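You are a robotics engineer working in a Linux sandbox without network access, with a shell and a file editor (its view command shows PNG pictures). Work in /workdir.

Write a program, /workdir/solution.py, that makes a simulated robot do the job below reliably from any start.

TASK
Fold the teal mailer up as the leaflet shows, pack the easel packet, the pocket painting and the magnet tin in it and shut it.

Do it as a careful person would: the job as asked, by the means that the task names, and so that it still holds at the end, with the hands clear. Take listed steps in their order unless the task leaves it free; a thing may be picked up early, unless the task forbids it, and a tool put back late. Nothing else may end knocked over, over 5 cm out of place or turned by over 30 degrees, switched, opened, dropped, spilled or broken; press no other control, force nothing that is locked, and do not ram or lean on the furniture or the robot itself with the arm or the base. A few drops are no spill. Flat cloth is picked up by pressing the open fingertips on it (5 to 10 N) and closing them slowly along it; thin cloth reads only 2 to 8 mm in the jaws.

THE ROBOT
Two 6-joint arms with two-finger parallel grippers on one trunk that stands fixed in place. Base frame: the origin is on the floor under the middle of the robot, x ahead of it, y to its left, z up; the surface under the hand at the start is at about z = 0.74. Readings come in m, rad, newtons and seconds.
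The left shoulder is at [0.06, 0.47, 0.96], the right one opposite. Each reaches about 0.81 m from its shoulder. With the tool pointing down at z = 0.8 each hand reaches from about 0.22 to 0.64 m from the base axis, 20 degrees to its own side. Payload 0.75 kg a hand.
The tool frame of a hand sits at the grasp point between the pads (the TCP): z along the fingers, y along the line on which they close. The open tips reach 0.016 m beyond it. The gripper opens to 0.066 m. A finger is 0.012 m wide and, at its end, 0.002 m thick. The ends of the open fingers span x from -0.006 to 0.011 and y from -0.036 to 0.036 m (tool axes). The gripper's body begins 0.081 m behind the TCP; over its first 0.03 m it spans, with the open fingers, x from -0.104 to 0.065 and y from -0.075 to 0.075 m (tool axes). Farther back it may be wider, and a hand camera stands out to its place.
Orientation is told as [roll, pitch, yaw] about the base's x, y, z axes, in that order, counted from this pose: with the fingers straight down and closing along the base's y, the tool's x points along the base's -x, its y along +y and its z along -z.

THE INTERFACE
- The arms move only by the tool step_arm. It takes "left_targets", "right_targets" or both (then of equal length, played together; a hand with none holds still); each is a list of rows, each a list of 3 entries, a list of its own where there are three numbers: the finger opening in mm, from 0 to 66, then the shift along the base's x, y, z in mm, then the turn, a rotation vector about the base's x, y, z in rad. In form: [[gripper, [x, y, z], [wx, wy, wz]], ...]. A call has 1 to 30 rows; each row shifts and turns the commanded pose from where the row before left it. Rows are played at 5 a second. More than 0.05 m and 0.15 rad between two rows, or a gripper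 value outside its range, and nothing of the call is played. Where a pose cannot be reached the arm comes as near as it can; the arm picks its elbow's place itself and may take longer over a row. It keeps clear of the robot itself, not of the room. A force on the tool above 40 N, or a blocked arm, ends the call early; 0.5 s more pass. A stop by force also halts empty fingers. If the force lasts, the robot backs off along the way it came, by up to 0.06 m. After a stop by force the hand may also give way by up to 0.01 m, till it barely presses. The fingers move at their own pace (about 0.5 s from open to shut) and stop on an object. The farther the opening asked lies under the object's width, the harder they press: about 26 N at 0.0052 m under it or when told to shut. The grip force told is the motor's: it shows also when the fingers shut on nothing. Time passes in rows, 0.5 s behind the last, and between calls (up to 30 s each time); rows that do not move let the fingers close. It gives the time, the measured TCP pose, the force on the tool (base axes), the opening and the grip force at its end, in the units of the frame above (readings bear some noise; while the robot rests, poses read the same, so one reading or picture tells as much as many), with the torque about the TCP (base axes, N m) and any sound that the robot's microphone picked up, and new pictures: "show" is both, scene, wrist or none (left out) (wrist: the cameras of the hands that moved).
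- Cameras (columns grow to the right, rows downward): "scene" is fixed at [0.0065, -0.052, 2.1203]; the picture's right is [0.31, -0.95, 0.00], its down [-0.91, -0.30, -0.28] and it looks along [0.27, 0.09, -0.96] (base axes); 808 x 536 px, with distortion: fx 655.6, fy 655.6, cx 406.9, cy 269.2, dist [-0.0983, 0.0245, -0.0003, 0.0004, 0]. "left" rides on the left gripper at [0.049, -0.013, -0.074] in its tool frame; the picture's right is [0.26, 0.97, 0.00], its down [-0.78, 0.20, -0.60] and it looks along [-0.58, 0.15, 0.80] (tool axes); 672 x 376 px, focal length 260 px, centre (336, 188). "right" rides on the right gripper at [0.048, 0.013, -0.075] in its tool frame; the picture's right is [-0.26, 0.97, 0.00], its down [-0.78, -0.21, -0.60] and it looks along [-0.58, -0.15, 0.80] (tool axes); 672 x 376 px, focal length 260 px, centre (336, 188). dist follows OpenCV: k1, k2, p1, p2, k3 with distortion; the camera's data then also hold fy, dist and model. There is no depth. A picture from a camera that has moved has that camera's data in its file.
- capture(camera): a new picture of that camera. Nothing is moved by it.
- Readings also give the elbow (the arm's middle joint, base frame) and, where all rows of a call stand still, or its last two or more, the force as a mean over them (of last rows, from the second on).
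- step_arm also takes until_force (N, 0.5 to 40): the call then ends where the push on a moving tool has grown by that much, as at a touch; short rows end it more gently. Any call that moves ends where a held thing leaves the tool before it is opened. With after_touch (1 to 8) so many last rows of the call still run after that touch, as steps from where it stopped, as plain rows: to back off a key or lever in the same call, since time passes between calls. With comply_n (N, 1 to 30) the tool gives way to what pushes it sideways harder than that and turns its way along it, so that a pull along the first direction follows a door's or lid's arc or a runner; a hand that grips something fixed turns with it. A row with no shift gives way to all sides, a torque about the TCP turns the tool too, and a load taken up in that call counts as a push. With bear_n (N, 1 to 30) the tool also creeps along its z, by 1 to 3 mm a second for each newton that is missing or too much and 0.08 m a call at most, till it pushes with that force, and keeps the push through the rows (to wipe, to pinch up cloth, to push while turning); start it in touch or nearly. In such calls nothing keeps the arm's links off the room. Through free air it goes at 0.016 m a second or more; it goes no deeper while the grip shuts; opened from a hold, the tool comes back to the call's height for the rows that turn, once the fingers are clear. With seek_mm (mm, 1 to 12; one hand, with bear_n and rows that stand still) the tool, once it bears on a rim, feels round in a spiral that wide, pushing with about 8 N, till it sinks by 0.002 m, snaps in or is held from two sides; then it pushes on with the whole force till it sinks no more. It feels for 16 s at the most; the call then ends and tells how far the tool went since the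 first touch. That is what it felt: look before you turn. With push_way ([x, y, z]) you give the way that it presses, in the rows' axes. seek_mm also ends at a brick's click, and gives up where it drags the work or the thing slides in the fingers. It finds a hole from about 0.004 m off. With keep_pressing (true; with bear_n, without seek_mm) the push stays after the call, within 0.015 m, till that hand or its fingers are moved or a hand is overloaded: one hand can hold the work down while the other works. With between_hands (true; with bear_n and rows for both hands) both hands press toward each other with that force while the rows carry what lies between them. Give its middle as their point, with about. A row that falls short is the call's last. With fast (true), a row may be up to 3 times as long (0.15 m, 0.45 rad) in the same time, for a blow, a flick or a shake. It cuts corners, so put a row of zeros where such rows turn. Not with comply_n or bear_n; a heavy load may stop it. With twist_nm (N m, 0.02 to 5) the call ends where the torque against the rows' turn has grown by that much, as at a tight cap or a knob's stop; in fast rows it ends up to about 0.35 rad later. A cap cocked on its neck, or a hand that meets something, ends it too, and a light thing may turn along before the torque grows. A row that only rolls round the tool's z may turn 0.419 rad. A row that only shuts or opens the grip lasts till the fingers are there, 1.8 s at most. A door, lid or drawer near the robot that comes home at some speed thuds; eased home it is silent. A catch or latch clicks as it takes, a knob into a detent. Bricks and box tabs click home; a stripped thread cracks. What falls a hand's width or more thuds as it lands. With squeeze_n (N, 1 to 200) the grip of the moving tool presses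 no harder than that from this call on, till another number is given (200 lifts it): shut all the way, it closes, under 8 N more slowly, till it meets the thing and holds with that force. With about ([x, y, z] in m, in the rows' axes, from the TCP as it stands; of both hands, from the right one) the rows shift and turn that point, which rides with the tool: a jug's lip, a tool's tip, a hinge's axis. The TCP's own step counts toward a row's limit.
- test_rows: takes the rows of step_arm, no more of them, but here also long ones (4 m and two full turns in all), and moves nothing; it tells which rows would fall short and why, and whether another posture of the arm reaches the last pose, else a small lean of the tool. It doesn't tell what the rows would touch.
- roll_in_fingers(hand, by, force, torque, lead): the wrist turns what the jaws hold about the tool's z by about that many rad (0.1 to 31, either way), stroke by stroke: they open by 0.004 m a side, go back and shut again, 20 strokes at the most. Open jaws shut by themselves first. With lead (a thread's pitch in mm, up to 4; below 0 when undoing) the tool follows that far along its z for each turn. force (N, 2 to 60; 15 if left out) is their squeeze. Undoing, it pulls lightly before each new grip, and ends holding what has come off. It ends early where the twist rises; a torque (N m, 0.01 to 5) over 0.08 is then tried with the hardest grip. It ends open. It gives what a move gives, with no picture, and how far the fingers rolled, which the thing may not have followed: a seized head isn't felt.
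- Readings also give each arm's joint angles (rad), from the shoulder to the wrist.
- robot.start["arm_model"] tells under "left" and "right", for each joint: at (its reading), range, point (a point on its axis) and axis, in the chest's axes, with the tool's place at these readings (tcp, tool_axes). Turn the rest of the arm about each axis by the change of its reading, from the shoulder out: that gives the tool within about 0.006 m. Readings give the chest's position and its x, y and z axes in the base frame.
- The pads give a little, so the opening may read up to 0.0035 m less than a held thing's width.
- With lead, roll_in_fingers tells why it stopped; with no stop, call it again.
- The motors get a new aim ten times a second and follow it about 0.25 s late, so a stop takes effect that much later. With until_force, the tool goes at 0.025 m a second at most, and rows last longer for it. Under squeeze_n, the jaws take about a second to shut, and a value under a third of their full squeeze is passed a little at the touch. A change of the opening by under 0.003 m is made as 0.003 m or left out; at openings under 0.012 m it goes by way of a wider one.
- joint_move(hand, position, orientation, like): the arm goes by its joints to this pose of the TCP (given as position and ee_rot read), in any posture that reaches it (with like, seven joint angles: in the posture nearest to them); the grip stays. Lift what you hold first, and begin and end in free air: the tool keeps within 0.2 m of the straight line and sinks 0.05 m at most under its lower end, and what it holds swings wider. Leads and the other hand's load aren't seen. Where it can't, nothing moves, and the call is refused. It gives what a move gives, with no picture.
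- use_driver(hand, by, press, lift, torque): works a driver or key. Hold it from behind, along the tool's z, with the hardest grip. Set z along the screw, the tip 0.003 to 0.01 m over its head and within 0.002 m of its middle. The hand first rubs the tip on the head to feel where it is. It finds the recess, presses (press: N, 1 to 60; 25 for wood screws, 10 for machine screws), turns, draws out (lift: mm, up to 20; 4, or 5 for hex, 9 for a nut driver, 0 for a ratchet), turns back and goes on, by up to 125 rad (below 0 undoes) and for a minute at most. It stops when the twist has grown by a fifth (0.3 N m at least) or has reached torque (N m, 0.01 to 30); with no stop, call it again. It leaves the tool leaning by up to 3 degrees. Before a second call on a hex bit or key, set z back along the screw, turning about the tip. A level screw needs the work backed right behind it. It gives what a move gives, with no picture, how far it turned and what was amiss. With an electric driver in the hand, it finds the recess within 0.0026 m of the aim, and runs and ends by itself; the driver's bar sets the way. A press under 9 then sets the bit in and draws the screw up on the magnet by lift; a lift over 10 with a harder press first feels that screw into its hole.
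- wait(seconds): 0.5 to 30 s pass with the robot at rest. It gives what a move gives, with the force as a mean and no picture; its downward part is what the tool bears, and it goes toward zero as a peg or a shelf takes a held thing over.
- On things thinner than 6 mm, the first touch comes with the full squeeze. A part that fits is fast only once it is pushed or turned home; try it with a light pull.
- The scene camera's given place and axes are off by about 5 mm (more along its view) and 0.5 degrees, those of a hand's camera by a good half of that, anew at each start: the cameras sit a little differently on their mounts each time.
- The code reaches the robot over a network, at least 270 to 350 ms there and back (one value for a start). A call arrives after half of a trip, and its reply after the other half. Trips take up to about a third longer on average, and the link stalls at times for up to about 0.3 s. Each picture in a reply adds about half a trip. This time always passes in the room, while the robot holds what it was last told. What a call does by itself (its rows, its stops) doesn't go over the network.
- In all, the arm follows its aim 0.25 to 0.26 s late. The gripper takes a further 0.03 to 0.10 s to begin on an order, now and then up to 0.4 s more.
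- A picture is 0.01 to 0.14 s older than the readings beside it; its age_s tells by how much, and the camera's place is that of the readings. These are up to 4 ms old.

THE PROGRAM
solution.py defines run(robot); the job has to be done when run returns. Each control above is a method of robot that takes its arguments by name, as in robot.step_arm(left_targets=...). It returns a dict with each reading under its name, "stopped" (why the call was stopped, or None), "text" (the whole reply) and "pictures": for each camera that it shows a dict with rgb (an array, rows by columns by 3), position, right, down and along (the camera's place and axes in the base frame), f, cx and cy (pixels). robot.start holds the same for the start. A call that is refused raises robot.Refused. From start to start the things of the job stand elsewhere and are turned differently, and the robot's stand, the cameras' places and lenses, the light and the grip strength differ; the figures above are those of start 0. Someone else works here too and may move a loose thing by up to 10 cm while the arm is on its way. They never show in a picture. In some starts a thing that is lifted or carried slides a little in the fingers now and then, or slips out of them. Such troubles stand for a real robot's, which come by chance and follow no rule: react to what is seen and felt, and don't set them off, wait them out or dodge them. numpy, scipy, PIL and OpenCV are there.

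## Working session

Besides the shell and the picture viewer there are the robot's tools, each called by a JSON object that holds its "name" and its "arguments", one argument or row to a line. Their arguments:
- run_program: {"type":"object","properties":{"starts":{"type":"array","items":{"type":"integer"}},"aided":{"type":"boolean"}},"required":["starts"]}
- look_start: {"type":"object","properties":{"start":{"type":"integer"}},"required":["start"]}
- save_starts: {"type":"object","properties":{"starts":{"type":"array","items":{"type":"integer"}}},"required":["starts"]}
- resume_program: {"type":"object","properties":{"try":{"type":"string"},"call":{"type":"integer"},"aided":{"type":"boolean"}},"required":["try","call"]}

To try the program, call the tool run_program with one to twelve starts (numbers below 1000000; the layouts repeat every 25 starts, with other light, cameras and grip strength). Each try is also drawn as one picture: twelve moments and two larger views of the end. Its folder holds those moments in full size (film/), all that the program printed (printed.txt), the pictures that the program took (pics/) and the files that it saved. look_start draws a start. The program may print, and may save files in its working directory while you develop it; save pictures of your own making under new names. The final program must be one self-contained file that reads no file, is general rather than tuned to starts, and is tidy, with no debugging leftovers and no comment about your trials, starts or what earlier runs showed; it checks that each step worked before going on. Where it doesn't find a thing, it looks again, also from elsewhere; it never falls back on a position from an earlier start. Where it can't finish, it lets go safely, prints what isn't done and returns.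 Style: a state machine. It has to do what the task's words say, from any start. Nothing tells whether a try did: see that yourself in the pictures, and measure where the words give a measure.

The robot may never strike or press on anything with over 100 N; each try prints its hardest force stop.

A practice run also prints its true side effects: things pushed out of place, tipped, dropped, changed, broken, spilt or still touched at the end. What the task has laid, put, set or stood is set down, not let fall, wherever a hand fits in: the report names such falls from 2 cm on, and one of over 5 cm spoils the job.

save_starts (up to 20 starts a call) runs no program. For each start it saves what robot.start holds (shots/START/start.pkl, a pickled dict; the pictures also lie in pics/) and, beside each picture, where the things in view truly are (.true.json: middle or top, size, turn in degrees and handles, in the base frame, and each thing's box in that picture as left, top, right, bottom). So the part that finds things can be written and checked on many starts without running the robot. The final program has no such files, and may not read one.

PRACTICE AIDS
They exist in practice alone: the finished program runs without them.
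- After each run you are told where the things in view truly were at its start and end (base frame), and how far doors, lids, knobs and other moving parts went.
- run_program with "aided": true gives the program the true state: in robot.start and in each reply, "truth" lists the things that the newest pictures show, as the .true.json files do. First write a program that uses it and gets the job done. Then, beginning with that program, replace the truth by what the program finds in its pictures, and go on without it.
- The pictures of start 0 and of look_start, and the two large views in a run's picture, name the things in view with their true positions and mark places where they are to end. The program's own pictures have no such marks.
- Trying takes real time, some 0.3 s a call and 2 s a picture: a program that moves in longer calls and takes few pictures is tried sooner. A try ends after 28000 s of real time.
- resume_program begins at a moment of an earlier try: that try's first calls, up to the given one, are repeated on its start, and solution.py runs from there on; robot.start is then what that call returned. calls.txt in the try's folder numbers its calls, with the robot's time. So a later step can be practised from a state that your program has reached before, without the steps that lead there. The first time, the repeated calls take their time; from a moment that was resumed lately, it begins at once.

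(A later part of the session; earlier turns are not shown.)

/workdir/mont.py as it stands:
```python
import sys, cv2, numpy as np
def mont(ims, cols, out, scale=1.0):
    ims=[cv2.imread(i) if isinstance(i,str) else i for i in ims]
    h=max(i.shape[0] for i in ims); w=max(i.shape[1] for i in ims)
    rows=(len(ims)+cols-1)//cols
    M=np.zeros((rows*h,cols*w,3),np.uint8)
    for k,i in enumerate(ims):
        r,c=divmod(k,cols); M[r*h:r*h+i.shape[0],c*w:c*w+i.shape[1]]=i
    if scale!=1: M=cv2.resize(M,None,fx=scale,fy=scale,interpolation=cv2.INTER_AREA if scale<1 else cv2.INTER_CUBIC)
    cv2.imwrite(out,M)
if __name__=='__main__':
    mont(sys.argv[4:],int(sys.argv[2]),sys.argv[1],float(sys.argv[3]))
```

View /workdir/v/a.png

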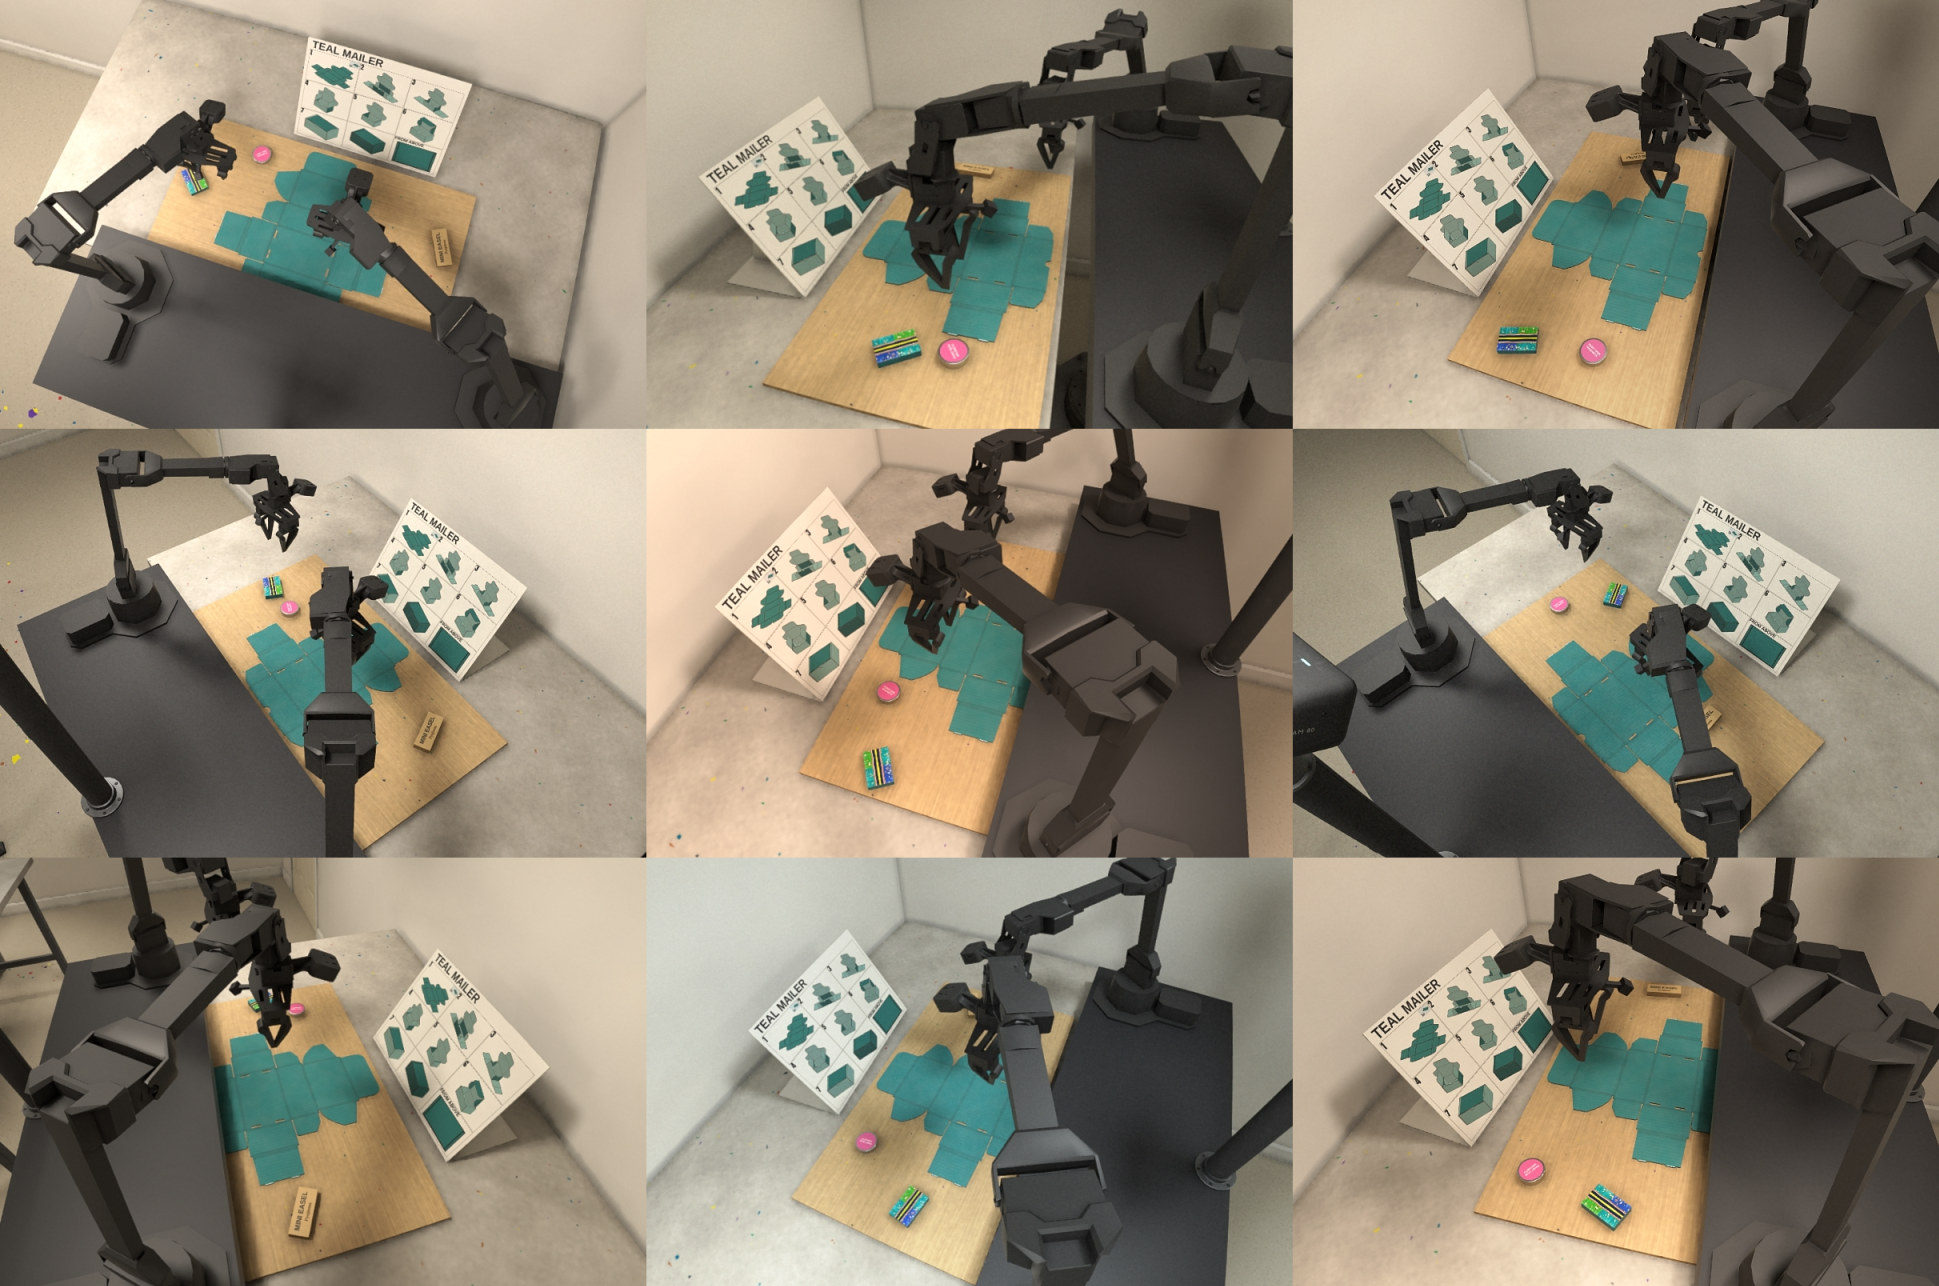

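```bash
cd /workdir; python3 - <<'E'
import json, pickle, numpy as np
from collections import defaultdict
acc=defaultdict(list)
for s in range(25):
    th={}
    for c in ['scene','left','right']:
        for t in json.load(open(f'/workdir/shots/{s}/pics/000_{c}.true.json'))['things']: th[t['name']]=t
    m=th['teal mailer']; c=np.array(m['centre']); 
    ax=None
    for n,t in th.items():
        if 'axis' in t and abs(t['axis'][0])>.9: ax=np.array(t['axis'])*np.sign(t['axis'][0])
    a=np.arctan2(ax[1],ax[0])
    R=np.array([[np.cos(a),np.sin(a),0],[-np.sin(a),np.cos(a),0],[0,0,1]])
    for n,t in th.items():
        if 'pivot' in t:
            h=t.get('handles',[t['centre']])[0]
            acc[n].append(np.r_[R@(np.array(t['centre'])-c),R@(np.array(t['pivot'])-c),R@(np.array(h)-c),R@np.array(t['axis'])/1000,t['now']/1000,np.array(t['shut_open'])/1000])
        elif n not in acc: print(t); acc[n]=[]
    d=pickle.load(open(f'/workdir/shots/{s}/start.pkl','rb'))
    p=d['pictures']['scene']
    print(s, np.round(np.degrees(a),2), m['centre'], d['chest position'], d['chest axes'][0], d['arm_model']['left']['point'][1], d['arm_model']['right']['point'][1], 'cam',p['position'],p['along'],p['f'],p['rgb'].shape, d['pictures']['left']['f'], d['pictures']['left']['rgb'].shape, d['left_position'], d['right_position'])
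np.set_printoptions(suppress=True,linewidth=200,precision=1)
for n,v in acc.items():
    if v: print(f'{n:35s}',len(v),np.mean(v,0)*1000, np.std(v,0).max()*1000)
E
python3 mont.py v/a.png 4 0.6 shots/{9,10,11,12,13,14,15,16,17,18,19,20,21,22,23,24}/pics/000_scene.png
```

```text
{'name': 'teal mailer', 'centre': [0.282, 0.1, 0.75], 'size': [0.176, 0.108, 0.003], 'yaw': -90.0, 'tilt': 0, 'foot_top_z': [0.749, 0.752], 'box': [348, 0, 512, 74]}
{'name': 'easel packet', 'centre': [0.411, -0.252, 0.757], 'size': [0.1, 0.04, 0.016], 'yaw': 24.0, 'tilt': 0, 'foot_top_z': [0.749, 0.765], 'box': [177, 135, 232, 178]}
{'name': 'teal mailer inside', 'top': [0.286, 0.1, 0.752], 'size': [0.132, 0.081], 'yaw': -90.0}
{'name': 'pocket painting', 'centre': [0.386, 0.446, 0.757], 'size': [0.076, 0.051, 0.016], 'yaw': -135.0, 'tilt': 0, 'foot_top_z': [0.749, 0.765]}
{'name': 'magnet tin', 'centre': [0.514, 0.294, 0.757], 'size': [0.054, 0.054, 0.016], 'yaw': -47.0, 'tilt': 0, 'foot_top_z': [0.749, 0.765]}
0 0.0 [0.282, 0.1, 0.75] [0.0, 0.0, 0.9601] [1.0, 0.0004, 0.0] [0.06, 0.47, 0.0] [0.06, -0.47, 0.0] cam [ 0.0065 -0.052   2.1203] [ 0.2693  0.0887 -0.959 ] 655.6 (536, 808, 3) 259.5 (376, 672, 3) [0.3519, 0.335, 0.9981] [0.2865, -0.0157, 1.0402]
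{'name': 'packing board', 'centre': [0.462, 0.134, 0.744], 'size': [0.82, 0.45, 0.009], 'yaw': -91.0, 'tilt': 0, 'foot_top_z': [0.74, 0.749], 'box': [65, 0, 672, 300]}
1 -0.57 [0.382, 0.135, 0.75] [-0.0001, -0.0, 0.9601] [1.0, 0.0, 0.0] [0.06, 0.47, 0.0] [0.06, -0.47, 0.0] cam [0.2656 0.8437 1.3518] [ 0.1905 -0.7959 -0.5747] 537.1 (536, 808, 3) 259.5 (376, 672, 3) [0.3892, 0.43, 0.9808] [0.2855, 0.0184, 0.9515]
2 0.0 [0.331, 0.046, 0.75] [0.0, 0.0001, 0.9599] [1.0, 0.0, 0.0] [0.06, 0.47, 0.0] [0.06, -0.47, 0.0] cam [0.2189 0.6855 1.4952] [ 0.2151 -0.6684 -0.712 ] 505.0 (536, 808, 3) 259.5 (376, 672, 3) [0.2972, 0.193, 1.083] [0.2814, -0.0601, 1.0318]
3 0.57 [0.328, 0.042, 0.75] [0.0, -0.0001, 0.9601] [1.0, 0.0, 0.0] [0.06, 0.47, 0.0] [0.06, -0.47, 0.0] cam [-0.0549 -0.6013  1.8547] [ 0.3544  0.5196 -0.7774] 655.6 (536, 808, 3) 259.5 (376, 672, 3) [0.422, 0.3088, 1.0053] [0.3416, -0.0852, 1.0216]
4 0.57 [0.272, 0.058, 0.75] [-0.0, -0.0, 0.9602] [1.0, 0.0, 0.0] [0.06, 0.47, 0.0] [0.06, -0.47, 0.0] cam [0.1451 0.667  1.5661] [ 0.1823 -0.5988 -0.7799] 531.7 (536, 808, 3) 259.5 (376, 672, 3) [0.3441, 0.2372, 0.9934] [0.347, -0.055, 0.976]
5 0.0 [0.327, 0.072, 0.75] [0.0, 0.0, 0.9601] [1.0, 0.0, 0.0] [0.06, 0.47, 0.0] [0.06, -0.47, 0.0] cam [-0.0739 -0.3741  1.912 ] [ 0.3869  0.419  -0.8215] 655.6 (536, 808, 3) 259.5 (376, 672, 3) [0.4599, 0.3666, 0.9909] [0.3489, -0.0424, 1.0094]
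6 1.15 [0.281, -0.047, 0.75] [-0.0001, 0.0001, 0.9599] [1.0, 0.0, 0.0] [0.06, 0.47, 0.0] [0.06, -0.47, 0.0] cam [ 0.2564 -0.6819  1.5317] [ 0.1865  0.6401 -0.7453] 501.0 (536, 808, 3) 259.5 (376, 672, 3) [0.2687, 0.1091, 1.0674] [0.3208, -0.1479, 1.0557]
7 1.15 [0.335, -0.022, 0.75] [0.0, -0.0, 0.9599] [1.0, 0.0, 0.0] [0.06, 0.47, 0.0] [0.06, -0.47, 0.0] cam [0.1398 0.5037 1.583 ] [ 0.2482 -0.5656 -0.7865] 483.8 (536, 808, 3) 259.5 (376, 672, 3) [0.2722, 0.0996, 1.0641] [0.3254, -0.1366, 0.9916]
8 0.0 [0.273, 0.005, 0.75] [-0.0001, 0.0, 0.9601] [1.0, 0.0, 0.0] [0.06, 0.47, 0.0] [0.06, -0.47, 0.0] cam [0.2477 0.6981 1.4463] [ 0.1619 -0.6913 -0.7042] 521.5 (536, 808, 3) 259.5 (376, 672, 3) [0.3888, 0.2598, 1.0662] [0.276, -0.0834, 1.0519]
9 1.72 [0.279, 0.106, 0.75] [0.0001, -0.0001, 0.96] [1.0, 0.0, 0.0] [0.06, 0.47, 0.0] [0.06, -0.47, 0.0] cam [-0.0886 -0.3658  1.4734] [ 0.4464  0.6084 -0.6562] 655.6 (536, 808, 3) 259.5 (376, 672, 3) [0.3195, 0.3318, 1.0505] [0.2841, 0.0341, 0.9512]
10 0.57 [0.287, -0.002, 0.75] [-0.0001, -0.0002, 0.96] [1.0, 0.0, 0.0] [0.06, 0.47, 0.0] [0.06, -0.47, 0.0] cam [ 0.1927 -0.226   1.7671] [ 0.1721  0.2301 -0.9578] 617.6 (536, 808, 3) 259.5 (376, 672, 3) [0.3999, 0.276, 0.9985] [0.3306, -0.1221, 0.9944]
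11 -0.57 [0.284, -0.074, 0.75] [-0.0001, -0.0001, 0.9598] [1.0, 0.0, 0.0] [0.06, 0.47, 0.0] [0.06, -0.47, 0.0] cam [-0.4735  0.7617  2.0695] [ 0.4774 -0.5194 -0.7087] 655.6 (536, 808, 3) 259.5 (376, 672, 3) [0.33, 0.1267, 0.9942] [0.4024, -0.2832, 0.9893]
12 0.57 [0.336, -0.09, 0.75] [-0.0002, 0.0002, 0.9599] [1.0, 0.0004, 0.0] [0.06, 0.47, 0.0] [0.06, -0.47, 0.0] cam [0.0454 0.885  1.5563] [ 0.2845 -0.7672 -0.5748] 655.6 (536, 808, 3) 259.5 (376, 672, 3) [0.2735, 0.0966, 1.0655] [0.343, -0.2385, 1.0816]
13 0.57 [0.327, -0.079, 0.75] [0.0, 0.0001, 0.96] [1.0, 0.0, 0.0] [0.06, 0.47, 0.0] [0.06, -0.47, 0.0] cam [-0.0149  0.8998  1.5142] [ 0.3253 -0.7647 -0.5562] 655.6 (536, 808, 3) 259.5 (376, 672, 3) [0.2705, 0.1032, 1.0574] [0.376, -0.2436, 1.0489]
14 0.0 [0.282, -0.012, 0.75] [0.0002, 0.0, 0.9599] [1.0, 0.0, 0.0] [0.06, 0.47, 0.0] [0.06, -0.47, 0.0] cam [ 0.0788 -0.1482  2.105 ] [ 0.223   0.1046 -0.9692] 655.6 (536, 808, 3) 259.5 (376, 672, 3) [0.3496, 0.2301, 1.0747] [0.3324, -0.1175, 0.9835]
15 -0.57 [0.278, -0.061, 0.75] [0.0001, 0.0, 0.96] [1.0, 0.0, 0.0] [0.06, 0.47, 0.0] [0.06, -0.47, 0.0] cam [0.1932 0.5824 1.5262] [ 0.1403 -0.6391 -0.7562] 501.1 (536, 808, 3) 259.5 (376, 672, 3) [0.2714, 0.1026, 1.0617] [0.304, -0.1812, 1.073]
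16 0.0 [0.329, 0.125, 0.75] [0.0002, 0.0, 0.9601] [1.0, 0.0004, 0.0] [0.06, 0.47, 0.0] [0.06, -0.47, 0.0] cam [0.2073 0.7579 1.5011] [ 0.2064 -0.6466 -0.7344] 558.5 (536, 808, 3) 259.5 (376, 672, 3) [0.3568, 0.2912, 1.0197] [0.3503, -0.0119, 0.9512]
17 1.72 [0.38, 0.126, 0.75] [-0.0, 0.0, 0.96] [1.0, 0.0, 0.0] [0.06, 0.47, 0.0] [0.06, -0.47, 0.0] cam [0.0956 0.8105 1.3459] [ 0.3915 -0.7284 -0.5622] 655.6 (536, 808, 3) 259.5 (376, 672, 3) [0.3476, 0.2878, 1.0206] [0.2871, -0.0185, 1.0352]
18 -1.15 [0.333, 0.124, 0.75] [0.0, 0.0001, 0.96] [1.0, 0.0, 0.0] [0.06, 0.47, 0.0] [0.06, -0.47, 0.0] cam [-0.0373  0.4668  1.6171] [ 0.4362 -0.3906 -0.8106] 574.9 (536, 808, 3) 259.5 (376, 672, 3) [0.3061, 0.3928, 1.0697] [0.2872, 0.0074, 1.0313]
19 -0.0 [0.327, -0.049, 0.75] [-0.0001, 0.0001, 0.9598] [1.0, 0.0, 0.0] [0.06, 0.47, 0.0] [0.06, -0.47, 0.0] cam [0.1947 0.6295 1.4587] [ 0.2857 -0.6641 -0.6909] 524.4 (536, 808, 3) 259.5 (376, 672, 3) [0.2617, 0.1248, 1.0829] [0.2717, -0.0976, 1.0764]
20 -1.15 [0.278, -0.093, 0.75] [-0.0001, 0.0001, 0.96] [1.0, 0.0, 0.0] [0.06, 0.47, 0.0] [0.06, -0.47, 0.0] cam [0.184  0.6153 1.3674] [ 0.2946 -0.7154 -0.6336] 655.6 (536, 808, 3) 259.5 (376, 672, 3) [0.333, 0.1186, 0.9985] [0.3226, -0.1448, 1.0305]
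21 -0.57 [0.287, 0.128, 0.75] [0.0001, 0.0001, 0.9601] [1.0, 0.0, 0.0] [0.06, 0.47, 0.0] [0.06, -0.47, 0.0] cam [-0.0631 -0.0343  2.0464] [ 0.3405  0.1246 -0.9319] 655.6 (536, 808, 3) 259.5 (376, 672, 3) [0.3316, 0.4709, 0.9991] [0.2865, 0.0262, 0.9945]
22 0.57 [0.333, -0.018, 0.75] [-0.0001, 0.0001, 0.96] [1.0, 0.0, 0.0] [0.06, 0.47, 0.0] [0.06, -0.47, 0.0] cam [0.312  0.6227 1.4392] [ 0.084  -0.7085 -0.7007] 524.4 (536, 808, 3) 259.5 (376, 672, 3) [0.381, 0.2257, 1.0306] [0.379, -0.1736, 0.9839]
23 0.57 [0.331, -0.026, 0.75] [-0.0002, 0.0001, 0.9601] [1.0, 0.0004, 0.0] [0.06, 0.47, 0.0] [0.06, -0.47, 0.0] cam [ 0.3239 -0.6588  1.4304] [ 0.0896  0.7386 -0.6681] 632.8 (536, 808, 3) 259.5 (376, 672, 3) [0.3486, 0.231, 1.0226] [0.2768, -0.0817, 1.0716]
24 1.15 [0.328, 0.115, 0.75] [-0.0001, -0.0, 0.96] [1.0, 0.0004, 0.0] [0.06, 0.47, 0.0] [0.06, -0.47, 0.0] cam [-0.3208 -0.5455  2.2703] [ 0.4358  0.4072 -0.8027] 655.6 (536, 808, 3) 259.5 (376, 672, 3) [0.2867, 0.388, 1.0373] [0.3503, -0.0189, 0.9512]
teal mailer left inner wall         22 [  0.2 198.2   0.    0.2 164.2   0.    0.2 224.5   0.    1.   -0.    0.    0.   90.    0. ] 0.7097879821403533
teal mailer left wall top           20 [  0.2 160.9   0.    0.1 157.4   0.    0.2 160.9   0.    1.   -0.    0.    0.   90.    0. ] 0.5832776283489964
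teal mailer left back ear           12 [ 87.1 108.8   0.   89.2  84.9   0.   83.4 126.8   0.    1.   -0.    0.    0.   90.    0. ] 0.6390614402063306
teal mailer left outer wall         18 [  0.3 123.    0.    0.2  88.4   0.    0.3 123.    0.    1.   -0.    0.    0.   90.    0. ] 0.5768930545485067
teal mailer right outer wall        25 [   0.  -123.1    0.    -0.   -88.2    0.     0.  -123.1    0.    -1.     0.     0.     0.    90.     0. ] 0.48587493261398973
teal mailer right wall top          25 [  -0.1 -160.8    0.    -0.1 -157.2    0.    -0.1 -160.8    0.    -1.     0.     0.     0.    90.     0. ] 0.6442944647505162
teal mailer right back ear          23 [  87.1 -108.7    0.    89.1  -84.8    0.    83.1 -126.8    0.    -1.     0.     0.     0.    90.     0. ] 0.5524354991663708
teal mailer right inner wall        23 [  -0.2 -198.1    0.    -0.1 -164.1    0.    -0.3 -224.3    0.    -1.     0.     0.     0.    90.     0. ] 0.6958944463280051
teal mailer left lid wing           4 [175.  102.6   0.  173.9  76.9   0.  185.1 128.7   0.    1.    0.    0.    0.   90.    0. ] 0.8524789730386474
teal mailer right front ear         21 [ -87.1 -108.7    0.   -89.2  -84.7    0.   -83.3 -126.7    0.    -1.     0.     0.     0.    90.     0. ] 0.6218874747197032
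teal mailer left front ear          11 [-87.  109.    0.  -89.1  85.    0.  -83.  127.    0.    1.   -0.    0.    0.   90.    0. ] 0.8047698277480433
teal mailer front wall              16 [-88.1   0.2   0.  -53.9   0.1   0.  -88.1   0.2   0.    0.    1.    0.    0.   90.    0. ] 0.6282471387239698
teal mailer back wall               22 [88.6 -0.1  0.  54.   0.   0.  88.6 -0.1  0.  -0.  -1.   0.   0.  90.   0. ] 0.4831608366929763
teal mailer right lid wing          13 [ 175.2 -102.5    0.   173.9  -76.9    0.   185.  -128.9    0.    -1.     0.     0.     0.    90.     0. ] 0.6198228183986705
teal mailer lid                     3 [175.7  -0.3   0.  123.   -0.4   0.  175.7  -0.3   0.   -0.   -1.    0.    0.   90.    0. ] 0.44378427754107197
```

View /workdir/v/a.png

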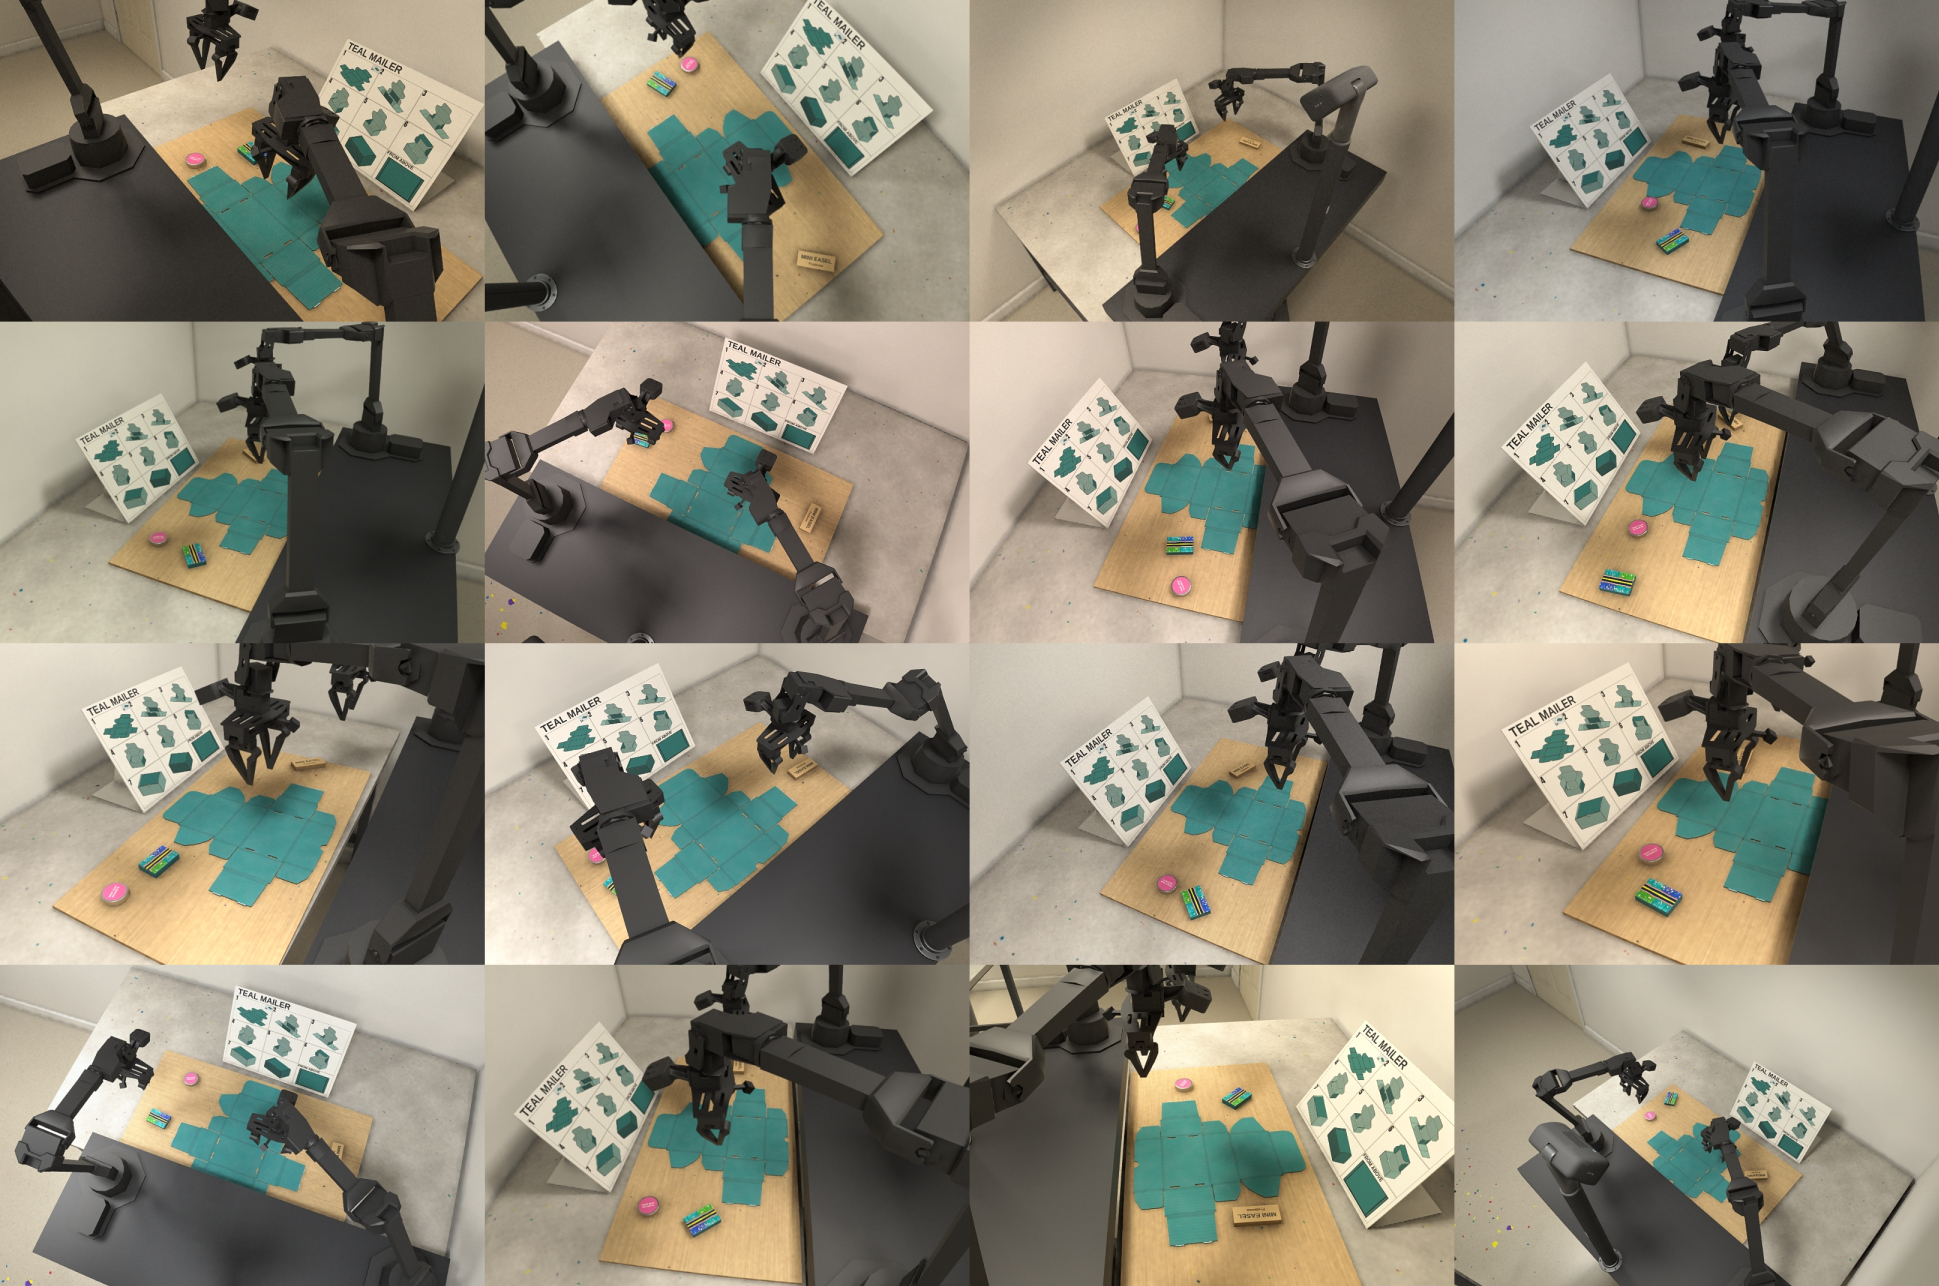

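```bash
cd /workdir; cat > kin.py <<'E'
import pickle, numpy as np
from scipy.spatial.transform import Rotation as Rot
from scipy.optimize import least_squares
AM=pickle.load(open('/workdir/shots/0/start.pkl','rb'))['arm_model']
CH=np.array([0,0,0.96])
R0=np.diag([-1.,1,-1])
def rod(a,t):
    K=np.array([[0,-a[2],a[1]],[a[2],0,-a[0]],[-a[1],a[0],0]])
    return np.eye(3)+np.sin(t)*K+(1-np.cos(t))*K@K
def fk(h,q,am=AM,full=False):
    m=am[h]; R=np.eye(3); t=np.zeros(3); pts=[]; axs=[]
    for i in range(7):
        a=np.array(m['axis'][i]); p=np.array(m['point'][i])
        pts.append(R@p+t+CH); axs.append(R@a)
        if np.linalg.norm(a)<.5: continue
        Ri=rod(a/np.linalg.norm(a),q[i]-m['at'][i])
        t=t+R@(p-Ri@p); R=R@Ri
    P=R@np.array(m['tcp'])+t+CH; RR=R@np.array(m['tool_axes']).T
    return (P,RR,np.array(pts),np.array(axs)) if full else (P,RR)
IDX=[0,1,3,4,5,6]
def ik(h,P,R,q0=None):
    m=AM[h]; q0=np.array(m['at'] if q0 is None else q0,float); rg=np.array(m['range'])[IDX]
    def f(x):
        q=np.zeros(7); q[IDX]=x; p,r=fk(h,q)
        return np.r_[p-P,0.2*Rot.from_matrix(r@R.T).as_rotvec()]
    s=least_squares(f,np.clip(q0[IDX],rg[:,0]+1e-3,rg[:,1]-1e-3),bounds=(rg[:,0],rg[:,1]))
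    q=np.zeros(7); q[IDX]=s.x
    return q,np.linalg.norm(s.fun)
E
cat > lib0.py <<'E'
import numpy as np, pickle
from scipy.spatial.transform import Rotation as Rot
np.set_printoptions(suppress=True,linewidth=200,precision=4)
R0=np.diag([-1.,1,-1])
def ori(r=0,p=0,y=0): return Rot.from_euler('xyz',[r,p,y],degrees=True).as_matrix()@R0
class Rig:
    def __init__(s,robot):
        s.r=robot; s.last=robot.start; s.cmd={}; s.g={}; s.log=[]
        for h in ('left','right'):
            s.cmd[h]=s.pose(h); s.g[h]=s.last[h+'_finger_gap']*1000
    def pose(s,h):
        return np.array(s.last[h+'_position']),Rot.from_euler('xyz',s.last[h+'_ee_rot']).as_matrix()@R0
    def go(s,left=None,right=None,v=0.04,w=0.13,show='none',tag='',**kw):
        tg={h:t for h,t in (('left',left),('right',right)) if t is not None}
        n=1; D={}
        for h,(p,R,g) in tg.items():
            p=s.cmd[h][0] if p is None else np.array(p,float); R=s.cmd[h][1] if R is None else R
            g=s.g[h] if g is None else g
            dp=p-s.cmd[h][0]; dr=Rot.from_matrix(R@s.cmd[h][1].T).as_rotvec()
            n=max(n,int(np.ceil(np.linalg.norm(dp)/v)),int(np.ceil(np.linalg.norm(dr)/w))); D[h]=(dp,dr,g,p,R)
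        done=0
        while done<n:
            k=min(30,n-done); done+=k
            a={h+'_targets':[[float(min(66,d[2])),(d[0]/n*1000).tolist(),(d[1]/n).tolist()]]*k for h,d in D.items()}
            s.last=s.r.step_arm(show=show if done==n else 'none',**a,**kw)
            if s.last['stopped']: break
        for h,d in D.items():
            s.cmd[h]=(d[3],d[4]); s.g[h]=d[2]
            p,R=s.pose(h)
            print(tag,h,'t',s.last['time'],'cmd',d[3],'err',(p-d[3])*1000,np.degrees(Rot.from_matrix(R@d[4].T).as_rotvec()).round(1),'F',s.last[h+'_force'],'gap',s.last[h+'_finger_gap'],'stop',s.last['stopped'])
            if s.last['stopped']: s.cmd[h]=(p,R)
        s.log.append((tag,{h:s.cmd[h] for h in s.cmd},s.last))
        return s.last
    def save(s,n='log.pkl'): pickle.dump(s.log,open(n,'wb'))
E
cat lib0.py - > solution.py <<'E'
def run(robot):
    g=Rig(robot)
    th={t['name']:t for t in robot.start['truth']} if isinstance(robot.start['truth'],list) else None
    print(robot.start['truth'])
    c=np.array([0.382,0.135,0.75])
    g.go(left=([0.3,0.55,1.05],ori(),66),right=([0.3,-0.35,1.05],ori(),66),show='both')
    print(g.last['text'])
    g.go(left=(c+[0.22,0.0,0.22],ori(0,-25,0),66),show='both')
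    g.go(left=(c+[0.30,0.08,0.24],ori(0,-30,0),66),show='wrist')
    g.go(left=(c+[0.30,-0.08,0.24],ori(0,-30,0),66),show='wrist')
    g.go(left=(c+[0.28,-0.08,0.16],ori(0,-30,0),66),show='wrist')
    g.go(left=(c+[0.28,0.08,0.16],ori(0,-30,0),66),show='wrist')
    g.go(left=(c+[0.15,0.0,0.18],ori(0,20,0),66),show='both')
    g.go(left=(c+[0.0,0.0,0.15],ori(0,20,0),66),show='both')
    g.go(left=(c+[0.0,0.18,0.08],ori(0,10,0),66),show='both')
    g.go(left=(c+[0.0,0.07,0.06],ori(0,10,0),66),show='both')
    g.go(left=(c+[0.0,0.28,0.05],ori(0,0,-90),66),show='both')
    g.go(left=(c+[0.0,0.28,0.05],ori(0,0,-90),0),show='both')
    g.go(left=([0.33,0.55,1.10],ori(0,0,0),0),show='both')
    g.go(left=([0.33,0.55,1.10],ori(0,0,-90),0),show='both')
    g.go(left=([0.33,0.55,1.10],ori(0,0,-90),66),show='both')
    g.go(left=([0.33,0.55,1.10],ori(0,0,-90),66),show='both')
    g.save()
E
```

```text
(no output)
```

{"name": "run_program", "arguments": {
  "starts": [1],
  "aided": true
}}

```text
start 1: the program ran to its end; ended at 39 s after 16 calls; force stops 2, the hardest at 40 N; side effects: none; picture: runs/003_start1/film.png
truly, at the start (base frame, m): teal mailer middle [0.382, 0.135, 0.75], turned -91.0 degrees; easel packet middle [0.504, -0.222, 0.757], turned 175.0 degrees; teal mailer inside top [0.386, 0.135, 0.752], turned -91.0 degrees; pocket painting middle [0.497, 0.423, 0.757], turned -146.0 degrees; magnet tin middle [0.398, 0.412, 0.757], turned -54.0 degrees; teal mailer right front ear middle [0.293, 0.027, 0.75], turned to -0.0 degrees (shut 90.0, open 0.0); teal mailer right outer wall middle [0.38, 0.012, 0.75], turned to 0.0 degrees (shut 90.0, open 0.0); teal mailer right wall top middle [0.38, -0.026, 0.75], turned to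 -0.0 degrees (shut 90.0, open 0.0); teal mailer front wall middle [0.293, 0.136, 0.75], turned to 0.0 degrees (shut 90.0, open 0.0); teal mailer right inner wall middle [0.379, -0.063, 0.75], turned to -0.0 degrees (shut 90.0, open 0.0); teal mailer left inner wall middle [0.384, 0.333, 0.75], turned to -0.0 degrees (shut 90.0, open 0.0); teal mailer left wall top middle [0.384, 0.296, 0.75], turned to -0.0 degrees (shut 90.0, open 0.0); teal mailer right back ear middle [0.467, 0.025, 0.75], turned to 0.0 degrees (shut 90.0, open 0.0); teal mailer left outer wall middle [0.383, 0.258, 0.75], turned to 0.0 degrees (shut 90.0, open 0.0); packing board middle [0.462, 0.134, 0.744], turned -91.0 degrees; teal mailer back wall middle [0.47, 0.134, 0.75], turned to -0.0 degrees (shut 90.0, open 0.0)
truly, at the end (base frame, m): teal mailer middle [0.382, 0.135, 0.75], turned -91.0 degrees; easel packet middle [0.504, -0.222, 0.757], turned 175.0 degrees; teal mailer inside top [0.386, 0.135, 0.752], turned -91.0 degrees; pocket painting middle [0.497, 0.423, 0.757], turned -146.0 degrees; magnet tin middle [0.398, 0.412, 0.757], turned -54.0 degrees; teal mailer right inner wall middle [0.379, -0.063, 0.75], turned to -0.0 degrees (shut 90.0, open 0.0); teal mailer left inner wall middle [0.384, 0.333, 0.75], turned to -0.0 degrees (shut 90.0, open 0.0)
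truly, parts that move: teal mailer right front ear turns from 90 (shut) to 0 (open) degrees: -0 at the start, -0 to -0 on the way, -0 at the end; teal mailer right outer wall turns from 90 (shut) to 0 (open) degrees: 0 at the start, 0 to 0 on the way, 0 at the end; teal mailer right wall top turns from 90 (shut) to 0 (open) degrees: -0 at the start, -0 to -0 on the way, -0 at the end; teal mailer front wall turns from 90 (shut) to 0 (open) degrees: 0 at the start, 0 to 0 on the way, 0 at the end; teal mailer right inner wall turns from 90 (shut) to 0 (open) degrees: -0 at the start, -0 to -0 on the way, -0 at the end; teal mailer left inner wall turns from 90 (shut) to 0 (open) degrees: -0 at the start, -0 to -0 on the way, -0 at the end; teal mailer left wall top turns from 90 (shut) to 0 (open) degrees: -0 at the start, -0 to -0 on the way, -0 at the end; teal mailer right back ear turns from 90 (shut) to 0 (open) degrees: 0 at the start, 0 to 0 on the way, 0 at the end
7, 1.5]
right_moment: [-0.01, -0.05, -0.08]
right_finger_gap: 0.0661
right_gripper_force: 0.1
right_joint angles: [0.454, -0.302, 0.0, 1.894, 0.017, 1.541, 0.459]
right_elbow: [0.0308, -0.4841, 1.2639]
left joints allow a turn about the tool's z of: [2.618, -3.316]
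right joints allow a turn about the tool's z of: [2.618, -3.491]
chest position: [-0.0001, -0.0, 0.9601]
chest axes: [[1.0, 0.0, 0.0], [0.0, 1.0, 0.0], [0.0, 0.0, 1.0]]
 left t 6.6 cmd [0.602 0.135 0.97 ] err [ 1.8  4.1 -7.9] [0.3 0.5 0.3] F [-9.0, 5.9, -2.0] gap 0.0661 stop None
 left t 8.5 cmd [0.682 0.215 0.99 ] err [-27.5 -18.9 -23.4] [0.9 3.2 0.5] F [-16.6, 8.8, -5.4] gap 0.0661 stop None
 left t 10.8 cmd [0.682 0.055 0.99 ] err [-50.2 146.8 -96.6] [ 6.2 13.3  0.7] F [7.0, -3.9, -0.1] gap 0.0661 stop stopped in row 2 (left hand): the force on the tool passed its limit at 40 N (the readings are from after the stop); the commanded pose is now the measured one
 left t 12.6 cmd [0.662 0.055 0.91 ] err [-37.  147.7  -6.4] [ 6.9 14.3  0.9] F [-1.9, 1.5, -1.0] gap 0.0661 stop stopped in row 2 (left hand): the force on the tool passed its limit at 40 N (the readings are from after the stop); the commanded pose is now the measured one
 left t 14.2 cmd [0.662 0.215 0.91 ] err [ 0.9  1.  -8.4] [-0.5 -0.   0.1] F [10.1, -6.2, 0.4] gap 0.0661 stop None
 left t 15.8 cmd [0.532 0.135 0.93 ] err [81.  51.7 -4.4] [ -0.4 -32.    1.1] F [-3.3, 1.1, 0.3] gap 0.0661 stop None
 left t 18.1 cmd [0.382 0.135 0.9  ] err [ 81.7  52.1 -12. ] [  0.3 -30.8   0.9] F [6.2, -3.0, -1.1] gap 0.0661 stop None
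 left t 20.2 cmd [0.382 0.315 0.83 ] err [78.8 51.4 -3. ] [ -0.8 -31.2   1.3] F [4.5, -1.9, -2.2] gap 0.0661 stop None
 left t 22.0 cmd [0.382 0.205 0.81 ] err [75.6 55.6 -0.4] [ -0.6 -31.7   0.9] F [-3.0, 2.1, 1.2] gap 0.0661 stop None
 left t 25.8 cmd [0.382 0.415 0.8  ] err [74.  47.8  1.2] [-32.9   2.4   1.5] F [-3.6, -1.4, 1.5] gap 0.0661 stop None
 left t 27.5 cmd [0.382 0.415 0.8  ] err [73.8 47.9  0.9] [-33.1   2.8   1.2] F [-5.9, -0.9, 1.5] gap 0.0 stop None
 left t 31.3 cmd [0.33 0.55 1.1 ] err [80.2 48.  -7.9] [ -2.6 -31.3   0.6] F [0.7, -0.4, -2.6] gap 0.0 stop None
 left t 35.3 cmd [0.33 0.55 1.1 ] err [80.  53.3  0.3] [-33.6   2.3   2. ] F [-5.1, -3.5, -3.1] gap 0.0 stop None
 left t 37.1 cmd [0.33 0.55 1.1 ] err [80.6 53.9  0.7] [-33.3   2.5   1.6] F [-3.6, -1.5, -1.8] gap 0.0655 stop None
 left t 38.5 cmd [0.33 0.55 1.1 ] err [80.7 53.8  0.8] [-33.3   2.5   1.6] F [-4.0, -1.8, -1.7] gap 0.0655 stop None
```

```bash
cd /workdir; ls -R runs/003_start1 | head -100; head -c 1500 runs/003_start1/printed.txt; echo; grep -n "^ left\|^ right" runs/003_start1/printed.txt | head -3; cat runs/003_start1/calls.txt | cut -c1-200
```

```text
runs/003_start1:
calls.txt
film
film.png
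log.pkl
pics
printed.txt
solution.py

runs/003_start1/film:
00_0s.png
01_3s.png
02_13s.png
03_16s.png
04_18s.png
05_20s.png
06_26s.png
07_28s.png
08_31s.png
09_35s.png
10_38s.png
11_39s.png

runs/003_start1/pics:
000_left.json
000_left.png
000_right.json
000_right.png
000_scene.json
000_scene.png
001_left.json
001_left.png
001_right.json
001_right.png
001_scene.json
001_scene.png
002_left.json
002_left.png
002_scene.json
002_scene.png
003_left.json
003_left.png
004_left.json
004_left.png
005_left.json
005_left.png
007_left.json
007_left.png
008_left.json
008_left.png
008_scene.json
008_scene.png
009_left.json
009_left.png
009_scene.json
009_scene.png
010_left.json
010_left.png
010_scene.json
010_scene.png
011_left.json
011_left.png
011_scene.json
011_scene.png
012_left.json
012_left.png
012_scene.json
012_scene.png
013_left.json
013_left.png
013_scene.json
013_scene.png
014_left.json
014_left.png
014_scene.json
014_scene.png
015_left.json
015_left.png
015_scene.json
015_scene.png
016_left.json
016_left.png
016_scene.json
016_scene.png
017_left.json
017_left.png
017_scene.json
017_scene.png
[{'name': 'teal mailer', 'centre': [0.382, 0.135, 0.75], 'size': [0.176, 0.108, 0.003], 'yaw': -91.0, 'tilt': 0, 'foot_top_z': [0.749, 0.752]}, {'name': 'easel packet', 'centre': [0.504, -0.222, 0.757], 'size': [0.1, 0.04, 0.016], 'yaw': 175.0, 'tilt': 0, 'foot_top_z': [0.749, 0.765]}, {'name': 'teal mailer inside', 'top': [0.386, 0.135, 0.752], 'size': [0.132, 0.081], 'yaw': -91.0}, {'name': 'pocket painting', 'centre': [0.497, 0.423, 0.757], 'size': [0.076, 0.051, 0.016], 'yaw': -146.0, 'tilt': 0, 'foot_top_z': [0.749, 0.765]}, {'name': 'magnet tin', 'centre': [0.398, 0.412, 0.757], 'size': [0.054, 0.054, 0.016], 'yaw': -54.0, 'tilt': 0, 'foot_top_z': [0.749, 0.765]}, {'name': 'teal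 mailer right front ear', 'centre': [0.293, 0.027, 0.75], 'handles': [[0.297, 0.009, 0.75]], 'moves': 'turns', 'axis': [-1.0, 0.01, 0.0], 'pivot': [0.291, 0.051, 0.75], 'now': -0.0, 'shut_open': [90.0, 0.0]}, {'name': 'teal mailer right outer wall', 'centre': [0.38, 0.012, 0.75], 'moves': 'turns', 'axis': [-1.0, 0.01, 0.0], 'pivot': [0.381, 0.047, 0.75], 'now': 0.0, 'shut_open': [90.0, 0.0]}, {'name': 'teal mailer right wall top', 'centre': [0.38, -0.026, 0.75], 'moves': 'turns', 'axis': [-1.0, 0.01, 0.0], 'pivot': [0.38, -0.022, 0.75], 'now': -0.0, 'shut_open': [90.0, 0.0]}, {'name': 'teal mailer front wall', 'centre': [0.293, 0.136, 0.75], 'moves': 'turns', 'axis': [0.01, 1.0, 0.0], 'pivot': [0.328, 0.135, 0.75], 'now': 0.0, 'shut_open': [90.0, 0.0]}, {'name': 'teal mailer right inner wall', 'c
2: left t 2.7 cmd [0.3  0.55 1.05] err [ 2.5 -1.4 -2.8] [-0.6  0.2  0.1] F [2.0, 0.5, -0.8] gap 0.0661 stop None
3: right t 2.7 cmd [ 0.3  -0.35  1.05] err [0.7 1.  8.3] [ 1.2 -0.1 -0.4] F [3.2, 1.7, 1.5] gap 0.0661 stop None
25: left t 6.6 cmd [0.602 0.135 0.97 ] err [ 1.8  4.1 -7.9] [0.3 0.5 0.3] F [-9.0, 5.9, -2.0] gap 0.0661 stop None
1 2.7 s step_arm
2 6.6 s step_arm
3 8.5 s step_arm
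4 10.8 s step_arm
5 12.6 s step_arm
6 14.2 s step_arm
7 15.8 s step_arm
8 18.1 s step_arm
9 20.2 s step_arm
10 22.0 s step_arm
11 25.8 s step_arm
12 27.5 s step_arm
13 31.3 s step_arm
14 35.3 s step_arm
15 37.1 s step_arm
16 38.5 s step_arm
```

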